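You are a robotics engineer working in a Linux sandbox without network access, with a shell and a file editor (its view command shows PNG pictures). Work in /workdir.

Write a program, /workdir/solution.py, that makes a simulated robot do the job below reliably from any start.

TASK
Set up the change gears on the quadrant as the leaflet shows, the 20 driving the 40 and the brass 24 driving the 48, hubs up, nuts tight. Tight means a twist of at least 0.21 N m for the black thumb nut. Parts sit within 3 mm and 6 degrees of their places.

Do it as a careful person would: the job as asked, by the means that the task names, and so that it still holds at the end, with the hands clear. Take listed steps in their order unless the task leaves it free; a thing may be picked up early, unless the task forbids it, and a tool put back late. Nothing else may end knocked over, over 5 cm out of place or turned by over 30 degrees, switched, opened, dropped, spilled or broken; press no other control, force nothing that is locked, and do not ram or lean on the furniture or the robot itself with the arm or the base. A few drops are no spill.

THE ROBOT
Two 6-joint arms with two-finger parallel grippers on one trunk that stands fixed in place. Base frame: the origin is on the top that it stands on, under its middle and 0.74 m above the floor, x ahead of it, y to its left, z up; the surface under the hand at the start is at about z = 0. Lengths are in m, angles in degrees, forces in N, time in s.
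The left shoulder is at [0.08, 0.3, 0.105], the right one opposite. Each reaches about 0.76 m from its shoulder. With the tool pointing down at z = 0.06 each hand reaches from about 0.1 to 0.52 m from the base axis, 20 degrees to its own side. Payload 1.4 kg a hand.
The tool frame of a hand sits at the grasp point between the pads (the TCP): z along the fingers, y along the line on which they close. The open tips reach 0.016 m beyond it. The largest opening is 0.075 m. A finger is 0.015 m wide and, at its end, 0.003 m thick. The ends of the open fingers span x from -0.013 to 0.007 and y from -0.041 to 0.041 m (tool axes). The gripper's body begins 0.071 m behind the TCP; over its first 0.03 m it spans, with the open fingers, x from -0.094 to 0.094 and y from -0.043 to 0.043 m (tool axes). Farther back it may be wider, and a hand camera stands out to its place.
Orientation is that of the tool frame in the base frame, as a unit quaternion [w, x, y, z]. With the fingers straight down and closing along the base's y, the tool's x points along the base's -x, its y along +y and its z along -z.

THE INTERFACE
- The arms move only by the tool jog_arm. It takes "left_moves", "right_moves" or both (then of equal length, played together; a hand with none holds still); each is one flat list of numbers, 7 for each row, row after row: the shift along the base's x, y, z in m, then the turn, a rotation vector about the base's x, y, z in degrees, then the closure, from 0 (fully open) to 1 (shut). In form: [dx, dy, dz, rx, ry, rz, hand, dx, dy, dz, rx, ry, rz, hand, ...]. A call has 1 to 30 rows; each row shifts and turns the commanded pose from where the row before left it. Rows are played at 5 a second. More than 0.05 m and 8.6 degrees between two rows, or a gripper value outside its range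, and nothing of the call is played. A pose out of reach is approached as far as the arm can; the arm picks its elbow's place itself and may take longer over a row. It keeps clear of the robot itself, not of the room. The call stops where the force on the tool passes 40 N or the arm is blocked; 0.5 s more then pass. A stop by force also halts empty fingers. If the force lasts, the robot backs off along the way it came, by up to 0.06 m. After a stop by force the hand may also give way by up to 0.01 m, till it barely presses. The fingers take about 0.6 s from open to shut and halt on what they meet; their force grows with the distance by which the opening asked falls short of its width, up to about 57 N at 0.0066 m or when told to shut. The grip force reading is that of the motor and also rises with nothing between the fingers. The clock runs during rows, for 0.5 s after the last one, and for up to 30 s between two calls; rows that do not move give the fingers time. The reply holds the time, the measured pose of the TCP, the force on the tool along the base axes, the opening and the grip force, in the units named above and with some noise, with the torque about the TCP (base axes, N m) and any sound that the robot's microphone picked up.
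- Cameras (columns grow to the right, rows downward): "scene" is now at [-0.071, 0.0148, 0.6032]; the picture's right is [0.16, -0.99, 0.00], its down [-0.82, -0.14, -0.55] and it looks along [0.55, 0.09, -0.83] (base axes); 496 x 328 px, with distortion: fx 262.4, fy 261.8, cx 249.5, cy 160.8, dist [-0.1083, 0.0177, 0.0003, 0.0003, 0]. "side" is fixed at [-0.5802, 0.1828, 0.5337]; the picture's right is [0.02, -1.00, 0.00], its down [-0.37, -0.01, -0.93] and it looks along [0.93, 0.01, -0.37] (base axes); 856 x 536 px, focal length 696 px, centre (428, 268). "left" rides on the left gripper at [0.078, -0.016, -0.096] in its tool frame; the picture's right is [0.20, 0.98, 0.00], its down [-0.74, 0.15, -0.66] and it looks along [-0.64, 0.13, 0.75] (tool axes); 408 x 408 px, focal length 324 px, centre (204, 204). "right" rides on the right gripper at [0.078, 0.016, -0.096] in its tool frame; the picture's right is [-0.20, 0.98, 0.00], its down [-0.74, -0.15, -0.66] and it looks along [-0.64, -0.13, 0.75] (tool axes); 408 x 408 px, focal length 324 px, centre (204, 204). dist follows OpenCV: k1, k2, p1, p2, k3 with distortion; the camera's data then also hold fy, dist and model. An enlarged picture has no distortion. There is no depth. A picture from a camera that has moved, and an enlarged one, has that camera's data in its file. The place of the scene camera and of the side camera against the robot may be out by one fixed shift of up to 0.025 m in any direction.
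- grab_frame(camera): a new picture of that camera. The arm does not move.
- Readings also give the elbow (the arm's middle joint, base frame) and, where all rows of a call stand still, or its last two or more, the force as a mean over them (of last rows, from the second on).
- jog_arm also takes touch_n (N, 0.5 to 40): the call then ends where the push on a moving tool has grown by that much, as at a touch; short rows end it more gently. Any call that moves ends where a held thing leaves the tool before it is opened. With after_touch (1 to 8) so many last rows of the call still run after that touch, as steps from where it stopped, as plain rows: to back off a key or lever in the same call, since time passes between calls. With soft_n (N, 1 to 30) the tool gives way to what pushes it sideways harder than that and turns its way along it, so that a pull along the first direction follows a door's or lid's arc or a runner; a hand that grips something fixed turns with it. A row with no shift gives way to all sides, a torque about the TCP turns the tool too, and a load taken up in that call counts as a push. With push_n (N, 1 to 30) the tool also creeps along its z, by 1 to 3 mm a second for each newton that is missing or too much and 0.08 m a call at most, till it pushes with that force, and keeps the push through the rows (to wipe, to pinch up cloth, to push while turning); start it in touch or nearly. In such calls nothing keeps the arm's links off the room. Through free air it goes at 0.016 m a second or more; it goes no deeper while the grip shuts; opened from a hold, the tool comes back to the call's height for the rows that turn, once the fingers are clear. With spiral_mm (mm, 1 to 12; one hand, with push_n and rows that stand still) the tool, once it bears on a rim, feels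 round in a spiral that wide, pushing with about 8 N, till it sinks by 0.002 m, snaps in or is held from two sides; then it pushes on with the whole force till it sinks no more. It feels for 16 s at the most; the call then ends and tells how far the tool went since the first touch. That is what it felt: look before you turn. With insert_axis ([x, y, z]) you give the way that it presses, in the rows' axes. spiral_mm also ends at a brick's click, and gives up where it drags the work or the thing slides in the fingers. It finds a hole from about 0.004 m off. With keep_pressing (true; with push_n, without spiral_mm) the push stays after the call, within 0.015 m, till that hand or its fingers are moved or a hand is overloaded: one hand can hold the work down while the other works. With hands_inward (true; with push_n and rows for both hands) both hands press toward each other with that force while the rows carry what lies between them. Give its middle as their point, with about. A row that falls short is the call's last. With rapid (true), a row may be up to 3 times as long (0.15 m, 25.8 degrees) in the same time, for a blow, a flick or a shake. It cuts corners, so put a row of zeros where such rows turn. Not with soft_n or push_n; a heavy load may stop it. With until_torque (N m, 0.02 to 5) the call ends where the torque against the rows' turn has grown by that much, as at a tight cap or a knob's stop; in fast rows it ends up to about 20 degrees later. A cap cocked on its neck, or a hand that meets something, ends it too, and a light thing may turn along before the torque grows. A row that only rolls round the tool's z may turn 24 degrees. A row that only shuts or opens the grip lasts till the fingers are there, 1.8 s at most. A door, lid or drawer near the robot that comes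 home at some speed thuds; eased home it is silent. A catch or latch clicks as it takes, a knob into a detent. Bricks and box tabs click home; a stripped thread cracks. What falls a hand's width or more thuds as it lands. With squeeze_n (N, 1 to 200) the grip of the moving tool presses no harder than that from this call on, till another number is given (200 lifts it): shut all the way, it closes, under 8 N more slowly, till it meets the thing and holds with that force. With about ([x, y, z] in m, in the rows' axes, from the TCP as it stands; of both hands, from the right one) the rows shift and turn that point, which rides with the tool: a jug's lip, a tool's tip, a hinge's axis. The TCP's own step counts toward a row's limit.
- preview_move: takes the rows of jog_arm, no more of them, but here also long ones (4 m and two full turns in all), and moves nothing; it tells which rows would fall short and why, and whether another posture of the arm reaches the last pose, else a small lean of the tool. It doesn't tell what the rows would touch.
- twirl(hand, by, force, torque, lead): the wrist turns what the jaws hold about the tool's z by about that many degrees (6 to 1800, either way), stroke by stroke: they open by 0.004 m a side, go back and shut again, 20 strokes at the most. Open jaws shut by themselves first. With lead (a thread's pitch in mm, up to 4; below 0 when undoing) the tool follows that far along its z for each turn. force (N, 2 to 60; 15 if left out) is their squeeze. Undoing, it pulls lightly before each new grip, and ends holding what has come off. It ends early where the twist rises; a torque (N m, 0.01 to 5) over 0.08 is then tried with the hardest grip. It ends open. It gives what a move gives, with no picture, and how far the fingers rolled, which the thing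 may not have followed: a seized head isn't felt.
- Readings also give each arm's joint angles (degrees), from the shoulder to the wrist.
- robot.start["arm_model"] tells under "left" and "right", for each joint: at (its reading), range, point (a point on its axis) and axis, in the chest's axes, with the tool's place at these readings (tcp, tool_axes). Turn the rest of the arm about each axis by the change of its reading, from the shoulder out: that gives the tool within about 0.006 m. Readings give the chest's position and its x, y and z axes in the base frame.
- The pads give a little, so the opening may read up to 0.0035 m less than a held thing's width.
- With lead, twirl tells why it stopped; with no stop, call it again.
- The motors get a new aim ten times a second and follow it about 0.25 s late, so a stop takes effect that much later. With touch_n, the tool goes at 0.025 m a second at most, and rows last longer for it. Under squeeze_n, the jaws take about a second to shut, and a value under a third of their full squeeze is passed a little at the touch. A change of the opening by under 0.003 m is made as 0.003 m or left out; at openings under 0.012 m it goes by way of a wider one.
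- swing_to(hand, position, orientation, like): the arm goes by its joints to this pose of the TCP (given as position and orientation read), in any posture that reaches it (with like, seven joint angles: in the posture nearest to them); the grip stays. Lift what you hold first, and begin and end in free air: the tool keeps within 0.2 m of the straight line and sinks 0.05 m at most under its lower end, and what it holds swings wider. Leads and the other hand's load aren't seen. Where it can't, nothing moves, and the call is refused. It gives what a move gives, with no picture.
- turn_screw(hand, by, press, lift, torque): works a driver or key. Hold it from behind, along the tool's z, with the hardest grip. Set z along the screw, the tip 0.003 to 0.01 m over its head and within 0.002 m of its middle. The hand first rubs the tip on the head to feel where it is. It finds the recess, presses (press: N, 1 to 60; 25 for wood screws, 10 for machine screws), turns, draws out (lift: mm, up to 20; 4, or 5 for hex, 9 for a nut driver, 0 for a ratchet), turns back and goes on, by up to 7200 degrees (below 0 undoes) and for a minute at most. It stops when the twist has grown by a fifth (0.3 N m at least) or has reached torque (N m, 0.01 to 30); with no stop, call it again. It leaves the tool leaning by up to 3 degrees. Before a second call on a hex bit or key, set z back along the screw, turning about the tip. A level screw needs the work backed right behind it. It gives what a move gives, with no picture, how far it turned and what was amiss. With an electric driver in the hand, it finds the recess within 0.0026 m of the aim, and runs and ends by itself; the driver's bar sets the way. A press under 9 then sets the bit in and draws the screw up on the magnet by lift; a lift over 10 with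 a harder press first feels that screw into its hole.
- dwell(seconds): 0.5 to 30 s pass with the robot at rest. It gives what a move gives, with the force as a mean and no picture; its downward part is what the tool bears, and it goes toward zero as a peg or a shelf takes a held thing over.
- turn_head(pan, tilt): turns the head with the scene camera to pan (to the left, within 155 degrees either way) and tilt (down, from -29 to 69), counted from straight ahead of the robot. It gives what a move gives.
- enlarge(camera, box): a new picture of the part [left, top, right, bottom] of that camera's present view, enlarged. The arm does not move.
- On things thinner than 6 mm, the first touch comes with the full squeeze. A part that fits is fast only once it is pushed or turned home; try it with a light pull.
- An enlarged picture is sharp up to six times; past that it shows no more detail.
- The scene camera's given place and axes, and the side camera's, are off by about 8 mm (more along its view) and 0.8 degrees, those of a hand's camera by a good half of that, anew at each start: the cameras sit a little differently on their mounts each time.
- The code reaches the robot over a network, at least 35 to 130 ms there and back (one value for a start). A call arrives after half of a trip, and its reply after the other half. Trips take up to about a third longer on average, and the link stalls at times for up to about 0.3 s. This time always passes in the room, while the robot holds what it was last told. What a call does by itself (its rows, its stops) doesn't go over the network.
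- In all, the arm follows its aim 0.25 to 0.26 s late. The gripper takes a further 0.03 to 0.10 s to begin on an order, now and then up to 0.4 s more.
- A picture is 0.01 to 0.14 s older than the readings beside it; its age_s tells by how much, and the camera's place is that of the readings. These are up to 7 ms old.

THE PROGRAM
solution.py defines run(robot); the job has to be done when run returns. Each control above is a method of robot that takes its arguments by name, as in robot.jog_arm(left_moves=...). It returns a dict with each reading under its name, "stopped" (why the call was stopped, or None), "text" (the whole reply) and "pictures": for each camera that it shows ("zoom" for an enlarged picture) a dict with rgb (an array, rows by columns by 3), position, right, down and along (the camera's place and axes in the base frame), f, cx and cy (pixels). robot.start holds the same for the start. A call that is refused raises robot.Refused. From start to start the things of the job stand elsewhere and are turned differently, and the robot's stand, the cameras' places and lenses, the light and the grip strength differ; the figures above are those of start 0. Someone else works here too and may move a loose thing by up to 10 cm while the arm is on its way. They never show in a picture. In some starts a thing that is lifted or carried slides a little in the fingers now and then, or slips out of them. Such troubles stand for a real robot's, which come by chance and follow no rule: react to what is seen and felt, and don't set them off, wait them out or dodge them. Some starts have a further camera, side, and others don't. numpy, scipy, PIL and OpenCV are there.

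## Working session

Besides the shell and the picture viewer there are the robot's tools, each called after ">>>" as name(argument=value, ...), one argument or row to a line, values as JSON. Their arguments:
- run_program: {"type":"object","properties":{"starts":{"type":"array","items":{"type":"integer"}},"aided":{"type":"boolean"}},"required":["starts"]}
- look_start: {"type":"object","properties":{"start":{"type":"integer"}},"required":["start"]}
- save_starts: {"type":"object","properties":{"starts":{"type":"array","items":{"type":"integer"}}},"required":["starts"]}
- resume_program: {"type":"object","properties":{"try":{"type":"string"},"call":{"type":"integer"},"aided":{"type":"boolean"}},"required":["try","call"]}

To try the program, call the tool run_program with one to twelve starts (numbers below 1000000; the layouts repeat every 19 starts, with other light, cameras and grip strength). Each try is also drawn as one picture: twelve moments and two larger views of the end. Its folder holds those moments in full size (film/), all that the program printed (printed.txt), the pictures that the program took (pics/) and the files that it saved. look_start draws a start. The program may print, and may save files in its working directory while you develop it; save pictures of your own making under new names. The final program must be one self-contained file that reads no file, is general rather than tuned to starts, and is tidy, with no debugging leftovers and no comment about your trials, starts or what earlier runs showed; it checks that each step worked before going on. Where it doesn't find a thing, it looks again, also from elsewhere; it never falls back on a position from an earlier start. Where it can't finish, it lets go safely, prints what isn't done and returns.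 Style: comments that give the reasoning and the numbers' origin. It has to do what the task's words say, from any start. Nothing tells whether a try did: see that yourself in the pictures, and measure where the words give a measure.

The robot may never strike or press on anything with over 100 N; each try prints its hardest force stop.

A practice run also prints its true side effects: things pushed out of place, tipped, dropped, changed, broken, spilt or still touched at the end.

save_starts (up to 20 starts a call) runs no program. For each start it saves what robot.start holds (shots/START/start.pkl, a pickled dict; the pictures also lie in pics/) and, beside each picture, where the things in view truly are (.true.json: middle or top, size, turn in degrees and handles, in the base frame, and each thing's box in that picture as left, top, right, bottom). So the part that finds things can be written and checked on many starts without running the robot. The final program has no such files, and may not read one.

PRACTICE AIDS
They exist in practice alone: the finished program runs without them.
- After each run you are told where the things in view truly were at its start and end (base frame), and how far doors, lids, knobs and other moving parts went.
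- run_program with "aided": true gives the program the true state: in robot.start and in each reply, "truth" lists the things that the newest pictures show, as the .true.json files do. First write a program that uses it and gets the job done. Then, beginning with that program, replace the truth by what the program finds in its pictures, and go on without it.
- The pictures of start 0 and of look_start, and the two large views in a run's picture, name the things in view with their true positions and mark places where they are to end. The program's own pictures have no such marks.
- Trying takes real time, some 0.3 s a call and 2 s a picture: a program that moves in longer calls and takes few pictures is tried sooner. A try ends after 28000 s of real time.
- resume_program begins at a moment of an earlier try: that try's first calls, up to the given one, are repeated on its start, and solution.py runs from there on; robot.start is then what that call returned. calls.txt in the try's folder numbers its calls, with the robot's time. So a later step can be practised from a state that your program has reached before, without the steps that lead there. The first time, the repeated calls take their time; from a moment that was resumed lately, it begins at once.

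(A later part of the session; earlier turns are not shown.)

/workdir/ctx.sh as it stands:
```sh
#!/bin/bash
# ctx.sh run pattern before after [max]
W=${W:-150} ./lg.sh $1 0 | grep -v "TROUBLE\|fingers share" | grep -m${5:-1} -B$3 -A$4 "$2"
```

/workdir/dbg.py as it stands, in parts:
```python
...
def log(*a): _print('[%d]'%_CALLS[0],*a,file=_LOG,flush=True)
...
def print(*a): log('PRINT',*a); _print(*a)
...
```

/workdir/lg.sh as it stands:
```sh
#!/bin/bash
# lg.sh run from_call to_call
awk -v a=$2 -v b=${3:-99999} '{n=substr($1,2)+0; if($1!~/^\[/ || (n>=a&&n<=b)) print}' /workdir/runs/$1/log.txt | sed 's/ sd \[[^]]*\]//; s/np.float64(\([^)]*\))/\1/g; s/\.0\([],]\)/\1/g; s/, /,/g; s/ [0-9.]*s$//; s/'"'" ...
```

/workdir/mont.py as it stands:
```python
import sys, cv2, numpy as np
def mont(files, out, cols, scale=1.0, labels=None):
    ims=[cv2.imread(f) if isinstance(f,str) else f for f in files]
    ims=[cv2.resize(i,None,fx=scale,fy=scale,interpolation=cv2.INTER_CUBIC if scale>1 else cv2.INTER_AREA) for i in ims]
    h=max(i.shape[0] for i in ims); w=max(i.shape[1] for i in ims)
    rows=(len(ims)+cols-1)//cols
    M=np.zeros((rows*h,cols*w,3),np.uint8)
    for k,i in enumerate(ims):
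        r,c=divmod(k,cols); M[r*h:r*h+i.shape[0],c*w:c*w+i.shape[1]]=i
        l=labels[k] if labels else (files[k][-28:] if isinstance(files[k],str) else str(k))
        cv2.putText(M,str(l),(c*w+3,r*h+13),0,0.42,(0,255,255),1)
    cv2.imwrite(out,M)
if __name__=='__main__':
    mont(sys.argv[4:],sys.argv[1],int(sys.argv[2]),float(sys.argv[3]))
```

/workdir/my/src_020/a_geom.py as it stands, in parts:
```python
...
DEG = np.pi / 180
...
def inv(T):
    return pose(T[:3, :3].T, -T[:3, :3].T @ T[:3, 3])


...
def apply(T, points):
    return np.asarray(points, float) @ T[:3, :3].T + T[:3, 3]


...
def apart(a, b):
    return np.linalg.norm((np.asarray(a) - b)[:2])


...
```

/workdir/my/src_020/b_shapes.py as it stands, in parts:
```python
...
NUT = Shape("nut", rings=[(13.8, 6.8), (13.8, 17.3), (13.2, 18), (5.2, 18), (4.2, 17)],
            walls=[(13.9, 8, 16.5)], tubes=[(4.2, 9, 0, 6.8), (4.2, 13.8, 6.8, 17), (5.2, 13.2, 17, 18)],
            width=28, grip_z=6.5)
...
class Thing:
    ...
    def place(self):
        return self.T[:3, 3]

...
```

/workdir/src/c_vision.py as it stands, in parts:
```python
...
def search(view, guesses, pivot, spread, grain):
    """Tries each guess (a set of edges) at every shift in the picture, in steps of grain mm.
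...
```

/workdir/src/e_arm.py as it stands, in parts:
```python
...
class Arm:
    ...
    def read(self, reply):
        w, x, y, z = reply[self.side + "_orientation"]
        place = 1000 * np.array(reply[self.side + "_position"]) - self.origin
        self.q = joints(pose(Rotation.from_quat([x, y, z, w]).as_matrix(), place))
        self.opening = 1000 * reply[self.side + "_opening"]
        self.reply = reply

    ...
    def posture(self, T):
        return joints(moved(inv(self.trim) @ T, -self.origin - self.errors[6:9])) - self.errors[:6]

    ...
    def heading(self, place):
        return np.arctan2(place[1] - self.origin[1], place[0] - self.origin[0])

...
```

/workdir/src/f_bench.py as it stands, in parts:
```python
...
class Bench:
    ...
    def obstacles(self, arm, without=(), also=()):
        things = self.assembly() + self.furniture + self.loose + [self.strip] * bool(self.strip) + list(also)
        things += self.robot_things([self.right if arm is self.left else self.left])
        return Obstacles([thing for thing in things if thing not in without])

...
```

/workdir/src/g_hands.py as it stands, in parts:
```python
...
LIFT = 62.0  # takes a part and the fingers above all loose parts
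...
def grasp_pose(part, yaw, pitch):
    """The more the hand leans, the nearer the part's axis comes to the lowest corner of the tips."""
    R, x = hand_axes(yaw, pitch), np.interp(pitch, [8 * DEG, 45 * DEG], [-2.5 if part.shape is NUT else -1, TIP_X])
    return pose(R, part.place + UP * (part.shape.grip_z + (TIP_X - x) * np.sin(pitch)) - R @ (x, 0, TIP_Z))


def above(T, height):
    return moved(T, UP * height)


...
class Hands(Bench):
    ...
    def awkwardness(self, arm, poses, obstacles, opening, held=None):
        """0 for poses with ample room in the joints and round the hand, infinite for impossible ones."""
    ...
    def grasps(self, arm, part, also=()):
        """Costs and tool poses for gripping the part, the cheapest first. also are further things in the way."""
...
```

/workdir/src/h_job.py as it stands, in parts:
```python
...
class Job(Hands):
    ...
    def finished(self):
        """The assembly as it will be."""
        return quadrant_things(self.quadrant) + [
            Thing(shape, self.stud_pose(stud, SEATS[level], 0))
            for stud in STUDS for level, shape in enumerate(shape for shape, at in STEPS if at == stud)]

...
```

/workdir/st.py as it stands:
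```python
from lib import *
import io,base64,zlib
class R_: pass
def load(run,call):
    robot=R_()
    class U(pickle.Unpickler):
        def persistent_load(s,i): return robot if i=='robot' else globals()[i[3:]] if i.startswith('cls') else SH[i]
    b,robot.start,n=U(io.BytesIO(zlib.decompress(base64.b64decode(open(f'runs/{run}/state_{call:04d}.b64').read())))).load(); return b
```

```bash
cd /workdir; for r in runs/01[5-9]* runs/02*; do [ -f $r/log.txt ] || continue; python3 - $r <<'E'
import sys,re
L=open(sys.argv[1]+'/log.txt').read().split('\n')
cur=None;last=''
for i,l in enumerate(L):
    if '=====' in l: cur=l.split('=====')[1][:24]
    if re.search(r'\] (take|mount|take_aim|relay|start_nut|put_down|press_down)',l): last=l[:40]
    if 'left the tool' in l and 'STOPPED' in l or ('NOGRIP' in l and re.search(r' 0\.\d at',l) and 'left the tool' not in ' '.join(L[i-4:i])):
        print(sys.argv[1][5:],l[:6],cur,'| last:',last,'|',[x[:60] for x in L[i+1:i+4] if 'free_hand' in x or 'thud' in x][:2])
E
done; head -c 1500 runs/022_start166/calls.txt
```

```text
015_start0 [152]   bush C | last: [133] mount -> done | []
016_start0 [746]   washer C | last: [745] press_down -> ('depth 10.0 left 6. | []
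020_start134 [368]   spacer A t 666.2 | last: [366] mount ('spacer', 'A') | []
020_start145 [546]   24-tooth gear B t 939.1 | last: [544] take_aim -> ([-1.0, 0.5, -1.5, -0. | ["[546] free_hand ('left', [418.2, 186.3, 116.0], '24-tooth ge"]
020_start151 [329]   spacer C t 615.9 | last: [327] mount ('spacer', 'C') | ['[329] TEXT heard: thud']
020_start151 [418]   40-tooth gear B t 784.1 | last: [417] mount ('40-tooth gear', 'B') | ['[418] TEXT heard: thud']
022_start154 [185]   bush C t 327.4 | last: [162] mount -> done | ["[185] free_hand ('left', [612.0, 289.9, 78.7], 'bush', 0.0)"]
022_start154 [863]   washer C t 1764.6 | last: [847] mount -> done | ["[863] free_hand ('left', [120.5, -11.8, 97.2], 'washer', 7.2"]
022_start158 [640]   48-tooth gear C t 1146. | last: [639] mount ('48-tooth gear', 'C') | []
022_start162 [390]   40-tooth gear B t 589.8 | last: [389] mount ('40-tooth gear', 'B') | []
022_start162 [656]   48-tooth gear C t 1162. | last: [655] mount ('48-tooth gear', 'C') | ['[656] TEXT heard: thud']
022_start166 [265]   20-tooth gear A t 395.4 | last: [255] put_down -> ([383.1, 453.0, 0.0],  | ["[265] free_hand ('left', [377.2, 452.2, 26.5], None, 30.2000"]
1 6.6 s jog_arm
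2 9.5 s jog_arm
3 10.6 s turn_head
4 10.7 s enlarge
5 10.8 s enlarge
6 10.8 s enlarge
7 10.8 s enlarge
8 10.9 s enlarge
9 10.9 s enlarge
10 11.0 s enlarge
11 11.1 s enlarge
12 11.1 s enlarge
13 11.2 s enlarge
14 11.2 s enlarge
15 11.2 s enlarge
16 11.3 s enlarge
17 11.3 s enlarge
18 11.4 s enlarge
19 11.4 s enlarge
20 11.5 s enlarge
21 25.1 s jog_arm
22 31.8 s jog_arm
23 38.4 s jog_arm
24 41.3 s jog_arm
25 41.4 s grab_frame
26 41.6 s enlarge
27 47.3 s jog_arm
28 47.3 s grab_frame
29 47.6 s enlarge
30 52.4 s jog_arm
31 52.5 s grab_frame
32 52.8 s enlarge
33 60.1 s jog_arm
34 66.6 s jog_arm
35 69.6 s jog_arm
36 69.6 s grab_frame
37 69.9 s enlarge
38 76.6 s jog_arm
39 76.6 s grab_frame
40 76.9 s enlarge
41 80.3 s jog_arm
42 86.9 s jog_arm
43 90.9 s jog_arm
44 90.9 s grab_frame
45 91.0 s enlarge
46 91.9 s preview_move
47 94.3 s jog_arm
48 97.6 s jog_arm
49 99.6 s jog_arm
50 102.5 s jog_arm
51 107.7 s jog_arm
52 107.7 s enlarge
53 114.5 s jog_arm
54 116.0 s jog_arm
55 116.1 s enlarge
56 116.2 s enlarge
57 117.7 s jog_arm
58 120.9 s jog_arm
59 121.6 s jog_arm
60 122.4 s jog_arm
61 123.1 s jog_arm
62 124.7 s jog_arm
63 126.2 s jog_arm
64 127.8 s jog_arm
65 129.3 s jog_arm
66 130.9 s jog_arm
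67 132.5 s jog_arm
68 134.0 s jog_arm
69 135.6 s jog_arm
70 137.1 s jog_arm
71 138.7 s jog_arm
72 140.2 s jog_arm
73 141.4 s jog_arm
74 142.3 s jog_arm
75 143.9 s jog_arm
76 145.2 s jog_arm
77 149.2 s jog_arm
78 150.8 s jog_arm
79 154.2 s jog_arm
80 154.2 s enlarge
81 154.5 s enla
```

```bash
cd /workdir; W=170 ./lg.sh 022_start154 848 915 | grep -v "TROUBLE\|fingers share" | head -60
```

```text
[850]   v156 plate share 0.47 [0.9,-1.1,-1.1,-0.6,-0.4,-0] rng 0.1
[851]   v157 washer share 0.68 [-0.1,-0.4,0.4,0.1,0.2,-0] rng -0.4
[851] inspect -> (B,0.4,[162.9,162,163.2,134.9])
[851] ===== washer C t 1764.6
[851] plan -> (washer,[118.3,-15.1,20],0,False,left,direct,True,q,[-77,18,104,49,-1,3],pitch,8)
[856]   v158 washer share 0.63 [-1.7,4.3,3.5,-0.8,0.5,0] rng -2.3
[856] examine -> (trim,[-3.8,5.1,-10.4])
[856] plan -> (washer,[118.3,-15.1,20],0,False,left,direct,True,q,[-77,19,101,52,-1,3],pitch,8)
[857] guarded -> False
[863] STOPPED jog_arm stopped in row 15 (left hand): the held thing left the tool; the commanded pose is now the measured one
[863] PRINT Trouble: the left arm stopped in row 15 (left hand): the held thing left the tool; the commanded pose is now the measured one
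[863] free_hand (left,[120.5,-11.8,97.2],washer,7.2)
[864] NOGRIP washer 0.0 at [119.3,-11.7,97.4]
[865] free_hand -> left
[865] free_hand (right,[253.7,-269.9,240.8],None,44.4)
[866] free_hand -> right
[889] take_stock -> [(nut,192,-103.0),(nut,197,211.0),(nut,277,242.0),(was,108,-60.0),(32-,700,315.0)]
[889] ===== washer C t 1825.0
[889] plan -> (washer,[107.7,-59.9,0],0,False,left,direct,True,q,[-80,28,94,48,-1,2],pitch,8)
[896]   v160 washer share 0.38 [-0.8,4.9,3.9,-0.3,0.1,-0] rng -2.4
[896] examine -> (trim,[-4.4,5.9,-11.7])
[896] plan -> (washer,[107.7,-59.9,0],0,False,left,direct,True,q,[-80,29,91,52,-1,3],pitch,8)
[897] guarded -> False
[909]   v161 washer share 0.85 [0.3,0.3,-1,0.2,-1.5,-0.1] rng -1.3
[909] take -> (opening,26.8,held,[0.7,0.3,15.7],tilt,6.9)
[909] mount (washer,C)
[913]   v162 washer share 0.79 [0.3,-0.1,-0.4,0,0,-0] rng -0.9
[914]   v163 plate share 0.46 [2,1.3,3.4,-0.3,0.2,-0.1] rng -0.0
[914] take_aim -> ([-2.2,-1.5,-3.5,0.3,-0.2,0.1],q,[-29,18,83,71,-2,-7])
```

```bash
cd /workdir; W=170 ./ctx.sh 022_start153 "not where it was" 6 22 1 | head -40; ls runs/022_start153 | grep state | tail -3
```

```text
[281]   v55 bush share 0.62 [0.1,0,0,-0,0.2,0] rng 0.4
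[281]   key 149.6 best 150 0.52 rival 0.25 az 12
[281] inspect -> (C,0.1,[149.6,149.7])
[281] ===== 40-tooth gear B t 531.7
[281] plan -> (nut,[411.5,169.6,0],0,False,left,direct,False,q,[-16,26,95,53,-6,-57],pitch,8)
[285] take_stock -> [(was,81,-69.0),(was,125,-49.0),(was,169,-29.0),(48-,275,-124.0),(nut,12,-154.0),(nut,152,-233.0),(40-,497,230.0),(32-,652,229.0),(24-,430,38.0),(spa,
[285] PRINT Trouble: the nut is not where it was
[285] free_hand (left,[404.9,164,83.1],None,42.9)
[286] free_hand -> left
[307] take_stock -> [(was,81,-69.0),(was,125,-49.0),(was,169,-29.0),(48-,275,-124.0),(nut,150,-232.0),(40-,499,231.0),(32-,650,229.0),(24-,430,38.0),(spa,68,64.0)]
[311] take_stock -> [(was,81,-69.0),(was,125,-49.0),(was,169,-29.0),(48-,275,-124.0),(nut,150,-232.0),(40-,499,231.0),(32-,650,229.0),(24-,430,38.0),(spa,68,64.0)]
[313] take_stock -> [(was,81,-69.0),(was,125,-49.0),(was,169,-29.0),(48-,275,-124.0),(nut,150,-232.0),(40-,499,231.0),(32-,650,229.0),(24-,430,38.0),(spa,68,64.0),(nut,41
[316] take_stock -> [(was,81,-69.0),(was,125,-49.0),(was,169,-29.0),(48-,275,-124.0),(nut,150,-232.0),(40-,499,231.0),(32-,650,229.0),(24-,430,38.0),(spa,68,64.0),(nut,41
[318] take_stock -> [(was,81,-69.0),(was,125,-49.0),(was,169,-29.0),(48-,275,-124.0),(nut,150,-232.0),(40-,499,231.0),(32-,650,229.0),(24-,430,38.0),(spa,68,64.0),(nut,41
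[320] take_stock -> [(was,81,-69.0),(was,125,-49.0),(was,169,-29.0),(48-,275,-124.0),(nut,150,-232.0),(40-,499,231.0),(32-,650,229.0),(24-,430,38.0),(spa,68,64.0),(nut,41
[323] take_stock -> [(was,81,-69.0),(was,125,-49.0),(was,169,-29.0),(48-,275,-124.0),(nut,150,-232.0),(40-,499,231.0),(32-,650,229.0),(24-,430,38.0),(spa,68,64.0),(nut,41
[325] take_stock -> [(was,81,-69.0),(was,125,-49.0),(was,169,-29.0),(48-,275,-124.0),(nut,150,-232.0),(40-,499,231.0),(32-,650,229.0),(24-,430,38.0),(spa,68,64.0),(nut,41
[327] take_stock -> [(was,81,-69.0),(was,125,-49.0),(was,169,-29.0),(48-,275,-124.0),(nut,150,-232.0),(40-,499,231.0),(32-,650,229.0),(24-,430,38.0),(spa,68,64.0),(nut,41
[330] take_stock -> [(was,81,-69.0),(was,125,-49.0),(was,169,-29.0),(48-,275,-124.0),(nut,150,-232.0),(40-,499,231.0),(32-,650,229.0),(24-,430,38.0),(spa,68,64.0),(nut,41
[333] take_stock -> [(was,81,-69.0),(was,125,-49.0),(was,169,-29.0),(48-,275,-124.0),(nut,150,-232.0),(40-,499,231.0),(32-,650,229.0),(24-,430,38.0),(spa,68,64.0),(nut,41
[335] take_stock -> [(was,81,-69.0),(was,125,-49.0),(was,169,-29.0),(48-,275,-124.0),(nut,150,-232.0),(40-,499,231.0),(32-,650,229.0),(24-,430,38.0),(spa,68,64.0),(nut,41
[338] take_stock -> [(was,81,-69.0),(was,125,-49.0),(was,169,-29.0),(48-,275,-124.0),(nut,150,-232.0),(40-,499,231.0),(32-,650,229.0),(24-,430,38.0),(spa,68,64.0),(nut,41
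[340] take_stock -> [(was,81,-69.0),(was,125,-49.0),(was,169,-29.0),(48-,275,-124.0),(nut,150,-232.0),(40-,499,231.0),(32-,650,229.0),(24-,430,38.0),(spa,68,64.0),(nut,41
[342] take_stock -> [(was,81,-69.0),(was,125,-49.0),(was,169,-29.0),(48-,275,-124.0),(nut,150,-232.0),(40-,499,231.0),(32-,650,229.0),(24-,430,38.0),(spa,68,64.0),(nut,41
[364] take_stock -> [(was,81,-69.0),(was,125,-49.0),(was,169,-29.0),(48-,275,-124.0),(nut,150,-232.0),(40-,499,231.0),(32-,650,229.0),(24-,430,38.0),(spa,68,64.0),(nut,41
[364] ===== 40-tooth gear B t 699.7
[364] plan -> (nut,[411.7,169.6,0],0,False,left,direct,False,q,[-16,26,96,52,-6,-57],pitch,8)
[369] take_stock -> [(was,81,-69.0),(was,125,-49.0),(was,169,-29.0),(48-,275,-124.0),(nut,150,-232.0),(40-,499,231.0),(32-,650,229.0),(24-,430,38.0),(spa,68,64.0),(nut,4,
[369] PRINT Trouble: the nut is not where it was
state_0616.b64
state_0700.b64
state_0784.b64
```

```bash
cd /workdir; cat lib.py | head -20; ls runs/022_start153 | grep -E "v05[67]"; cat > t19.py <<'E'
from st import *
b=load('022_start153',281)
nut=[p for p in b.loose if p.shape is NUT and p.place[0]>400][0]
print(apply(inv(b.quadrant),nut.place))
for also in ([],b.finished()):
    print([(round(c,1),*np.round(b.left.posture(T)/DEG)[[4,5]],round(np.arccos(-T[2,2])/DEG)) for c,T in b.grasps(b.left,nut,also)][:14])
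print([(p.shape.name,np.round(p.place)) for p in b.loose if apart(p.place,nut.place)<160])
E
python3 t19.py | sed 's/np.float64(\([^)]*\))/\1/g'
```

```text
import glob,pickle,time,json,os
exec(''.join(open(f).read() for f in sorted(glob.glob('/workdir/src/[a-z]_*.py'))))
from mont import mont

K={'keyed bush':BUSH,'red gear spacer':SPACER,'gear washer':WASHER,'black thumb nut':NUT,'forty tooth gear':GEAR_40,'forty-eight tooth gear':GEAR_48,'twenty-four tooth gear':GEAR_24,'twenty tooth gear':GEAR_20,'thirty-two tooth gear':GEAR_32}
def campose(p): return pose(Rotation.from_matrix(np.array([p['right'],p['down'],p['along']]).T).as_matrix(),1000*np.array(p['position']))
def bright(rgb): return (255*(rgb[:,:,::-1]/255.)**.6).astype(np.uint8)
def draw(v,things,im=None,col=(255,255,0)):
    im=bright(v.rgb) if im is None else im
    u,n=v.project(visible_edges(things,v.eye))
    for p in u[v.shows(u)]: cv2.circle(im,tuple((p*16).astype(int)),10,col,-1,cv2.LINE_AA,4)
    return im
SH={s.name:s for s in list(globals().values()) if isinstance(s,Shape)}
def views(run):
    for n,call,rgb,f,c,VT,cov,things,T,sigma,res in pickle.load(open(f'runs/{run}/views.pkl','rb')):
        if n==0: continue
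        v=View(dict(rgb=rgb,f=f,cx=c[0]+.5,cy=c[1]+.5),VT); v.covered=cov
        yield n,v,[Thing(SH[a],b,c) for a,b,c in things],T,sigma,res
def o6(A,B): return (offset(A,B)*[1,1,1,57.3,57.3,57.3]).round(1).tolist()
v056_stock.jpg
v057_stock.jpg
[ 99.98841132   3.3180162  -35.        ]
[(11.5, -6.0, -57.0, 8), (12.1, -6.0, -67.0, 8), (12.5, -5.0, -47.0, 8), (14.0, -13.0, -59.0, 16)]
[]
[('40-tooth gear', array([497., 230.,   0.])), ('24-tooth gear', array([430.,  38.,   0.])), ('nut', array([412., 170.,   0.]))]
```

```bash
cd /workdir; python3 mont.py my/m.png 2 0.8 runs/022_start153/v056*.jpg runs/022_start153/v059*.jpg
```

```text
(no output)
```

View /workdir/my/m.png

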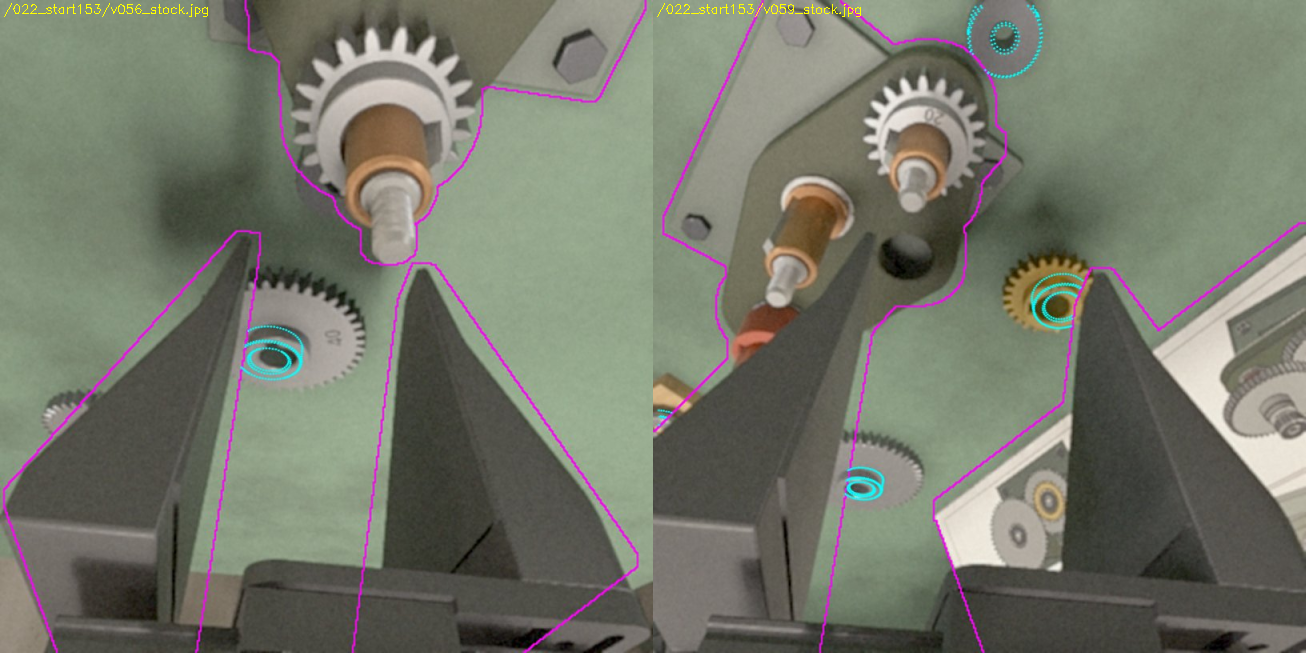

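```bash
cd /workdir; W=200 ./ctx.sh 022_start170 "guarded -> True" 4 12 1; ls runs/022_start170 | grep state | tail -8 | tr '\n' ' '; python3 - <<'E'
import json,glob
for s in range(19):
    f=glob.glob(f'/workdir/shots/{s}/pics/*scene*.true.json')
    if not f: print(s,'none'); continue
    d=json.load(open(f[0]))
    if s==0: print(str(d)[:600])
E
```

```text
[768] calibrate -> (right,[0.1,0.3,-0.1,-0.1,2,-1.3],[-8.7,11.5,-3.9,2.3,0.5,-4.9],[-0.14,-0.11,0.32],resid,[[0.2,-0.3,1.1,-0.2,-0.2,-0.2],[-0.4,-1.1,2.3,-0.3,-0.1,0],[-2.2,-2.9,1.6,0.2,0.2,0.3],[2.1,
[772]   v145 nut share 0.66 [1.6,-3.9,1.3,0.8,0.3,0] rng -1.8
[772] examine -> (trim,[0.7,0.2,-6.8])
[772] plan -> (nut,[116.8,233.7,0],0,False,right,direct,False,q,[78,42,71,41,-26,-39],pitch,35)
[773] guarded -> True
[773] plan -> (nut,[116.8,233.7,0],0,False,right,direct,False,q,[79,32,93,14,-19,-17],pitch,44)
[774] guarded -> True
[774] plan -> (nut,[116.8,233.7,0],0,False,right,direct,False,q,[83,28,105,-2,-3,1],pitch,50)
[775] guarded -> True
[775] plan -> None
[775] PRINT Trouble: the nut needs the other hand
[775] free_hand (left,[78.3,587.4,219.3],None,74.7)
[776] free_hand -> left
[776] free_hand (right,[134.2,208,80.8],None,42.2)
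[777] free_hand -> right
[780] ===== nut B t 1529.2
[780] plan -> None
state_0629.b64 state_0742.b64 state_0780.b64 state_0783.b64 state_0786.b64 state_0789.b64 state_0792.b64 state_0795.b64 {'time_s': 0.0, 'things': [{'name': 'keyed bush', 'centre': [0.324, 0.422, 0.022], 'size': [0.026, 0.026, 0.044], 'yaw': -97.0, 'tilt': 0, 'foot_top_z': [0.0, 0.044], 'box': [128, 133, 141, 148]}, {'name': 'gear washer', 'centre': [0.242, -0.023, 0.023], 'size': [0.028, 0.028, 0.005], 'yaw': -142.0, 'tilt': 0, 'foot_top_z': [0.02, 0.025], 'box': [285, 185, 297, 195]}, {'name': 'keyed bush', 'centre': [0.4, 0.309, 0.022], 'size': [0.026, 0.026, 0.044], 'yaw': 38.0, 'tilt': 0, 'foot_top_z': [0.0, 0.044], 'box': [176, 117, 187, 132]}, {'name': 'gear washer', 'centre': [0.204, -0.053, 0.023], 'siz
```

```bash
cd /workdir; cat > t19.py <<'E'
from st import *
b=load('022_start170',742)
nut=min([p for p in b.loose if p.shape is NUT],key=lambda p:p.place[0]-p.place[1])
print(nut.place, b.left.errors[6:9], [(p.shape.name,np.round(p.place)) for p in b.loose], b.quadrant[:3,3])
for arm in (b.left,b.right):
    obs=b.obstacles(arm,[nut]); out=[]
    for pitch in np.radians([-35,-25,-16,-8,0,8,16,25,35,44,50]):
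        for turn in np.arange(-180,180,10)*DEG:
            T=grasp_pose(nut,arm.heading(nut.place)+turn,pitch)
            c=b.awkwardness(arm,[T,above(T,25),above(T,LIFT)],obs,42)
            if c<np.inf: out.append((round(pitch/DEG),round(turn/DEG),round(c,1),np.round(arm.posture(T)/DEG).astype(int).tolist()))
    print(arm.side,len(out)); [print(o) for o in out[:30]]
    for pitch in np.radians([-25,-8,8,25]):
        print([np.round(arm.posture(grasp_pose(nut,arm.heading(nut.place)+turn*DEG,pitch))/DEG).astype(int).tolist() for turn in (0,60,100)])
E
python3 t19.py | sed 's/np.float64(\([^)]*\))/\1/g'; python3 -c "
import pickle;s=pickle.load(open('/workdir/shots/18/start.pkl','rb'));print([(j['range']) for j in s['arm_model']['left']['joints']] if 'joints' in s['arm_model']['left'] else s['arm_model']['left'])"
```

```text
[116.791677   233.68089291   0.        ] [ 1.82915191  4.65511288 -2.15155817] [('nut', array([ 248., -285.,    0.])), ('32-tooth gear', array([652., 318.,   0.])), ('nut', array([117., 234.,   0.]))] [329.19409442 204.34335493  35.        ]
left 13
(-35, 60, 3.7, [-13, 8, 140, 65, 15, -20])
(-35, 70, 4.3, [-6, 6, 142, 64, 17, -23])
(-25, 30, 4.2, [-33, 1, 139, 64, 8, -12])
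(-25, 40, 2.6, [-27, 0, 140, 64, 10, -16])
(-25, 50, 1.0, [-21, -2, 142, 64, 11, -20])
(-25, 60, 2.8, [-16, -4, 144, 63, 13, -24])
(-25, 70, 4.5, [-10, -7, 146, 63, 14, -28])
(-16, 40, 4.8, [-29, -11, 144, 62, 8, -20])
(-16, 50, 1.8, [-25, -13, 145, 62, 9, -25])
(-16, 60, 3.1, [-20, -15, 147, 62, 10, -30])
(-16, 70, 4.8, [-15, -18, 148, 63, 11, -35])
(-8, 50, 4.3, [-29, -23, 148, 62, 6, -29])
(-8, 60, 5.0, [-24, -25, 149, 62, 7, -35])
[[-50, 3, 138, 65, 3, 0], [-16, -4, 144, 63, 13, -24], [9, -17, 153, 63, 18, -40]]
[[-49, -19, 146, 61, 3, 0], [-24, -25, 149, 62, 7, -35], [-10, -36, 154, 67, 9, -61]]
[[-49, -41, 152, 61, 3, -1], [-41, -42, 152, 65, -4, -52], [-39, -43, 153, 70, -6, -90]]
[[-50, -66, 158, 63, 2, -1], [-72, -48, 154, 70, -22, -82], [-69, -34, 150, 76, -19, -122]]
right 6
(-35, -110, 6.8, [69, 59, 53, 64, -35, 97])
(35, 40, 5.2, [79, 44, 70, 40, -24, -39])
(44, 20, 4.8, [80, 34, 92, 12, -16, -18])
(44, 50, 5.2, [76, 43, 74, 35, -36, -49])
(50, 0, 4.8, [84, 30, 104, -3, 0, 0])
(50, 10, 4.8, [82, 30, 103, -2, -9, -8])
[[84, 80, 14, 111, 0, 0], [94, 79, 14, 104, 19, -48], [96, 77, 14, 91, 25, -87]]
[[84, 76, 14, 98, 0, 0], [90, 75, 14, 96, 6, -54], [91, 74, 14, 92, 8, -93]]
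[[84, 73, 14, 85, 0, 0], [86, 73, 14, 89, -7, -58], [86, 72, 14, 95, -8, -98]]
[[84, 48, 62, 46, 0, 0], [81, 60, 37, 71, -22, -61], [80, 73, 14, 99, -24, -105]]
{'at': [0.35, 26.08, 0.0, 73.3, 81.91, 89.75, 0.4], 'range': [[-148.0, 173.0], [-88.0, 118.0], [0.0, 0.0], [2.0, 175.0], [-88.0, 88.0], [2.0, 178.0], [-118.0, 118.0]], 'point': [[0.06, 0.3, -0.0409], [0.08, 0.2999, 0.0], [0.08, 0.2999, 0.0], [0.196, 0.2992, 0.2372], [0.4475, 0.2976, 0.2565], [0.4854, 0.2974, 0.1816], [0.4451, 0.2975, 0.1472]], 'axis': [[0.0, 0.0, -1.0], [0.0061, 1.0, 0.0], [0.0, 0.0, 0.0], [0.0061, 1.0, 0.0], [0.0061, 1.0, 0.0], [0.9997, -0.006, -0.0224], [0.0224, 0.0042, 0.9997]], 'slides': [False, False, False, False, False, False, False], 'tcp': [0.3982, 0.2969, 0.0172], 'tool_axes': [[-0.9998, -0.0009, 0.0225], [-0.0009, 1.0, -0.0042], [-0.0224, -0.0042, -0.9997]]}
```

```bash
cd /workdir; python3 mont.py my/m.png 2 1 runs/022_start170/v145*.jpg shots/18/pics/000_scene.png; ls runs/022_start170/film
```

```text
00_0s.png
01_61s.png
02_104s.png
03_172s.png
04_244s.png
05_392s.png
06_539s.png
07_792s.png
08_929s.png
09_1143s.png
10_1340s.png
11_1568s.png
```

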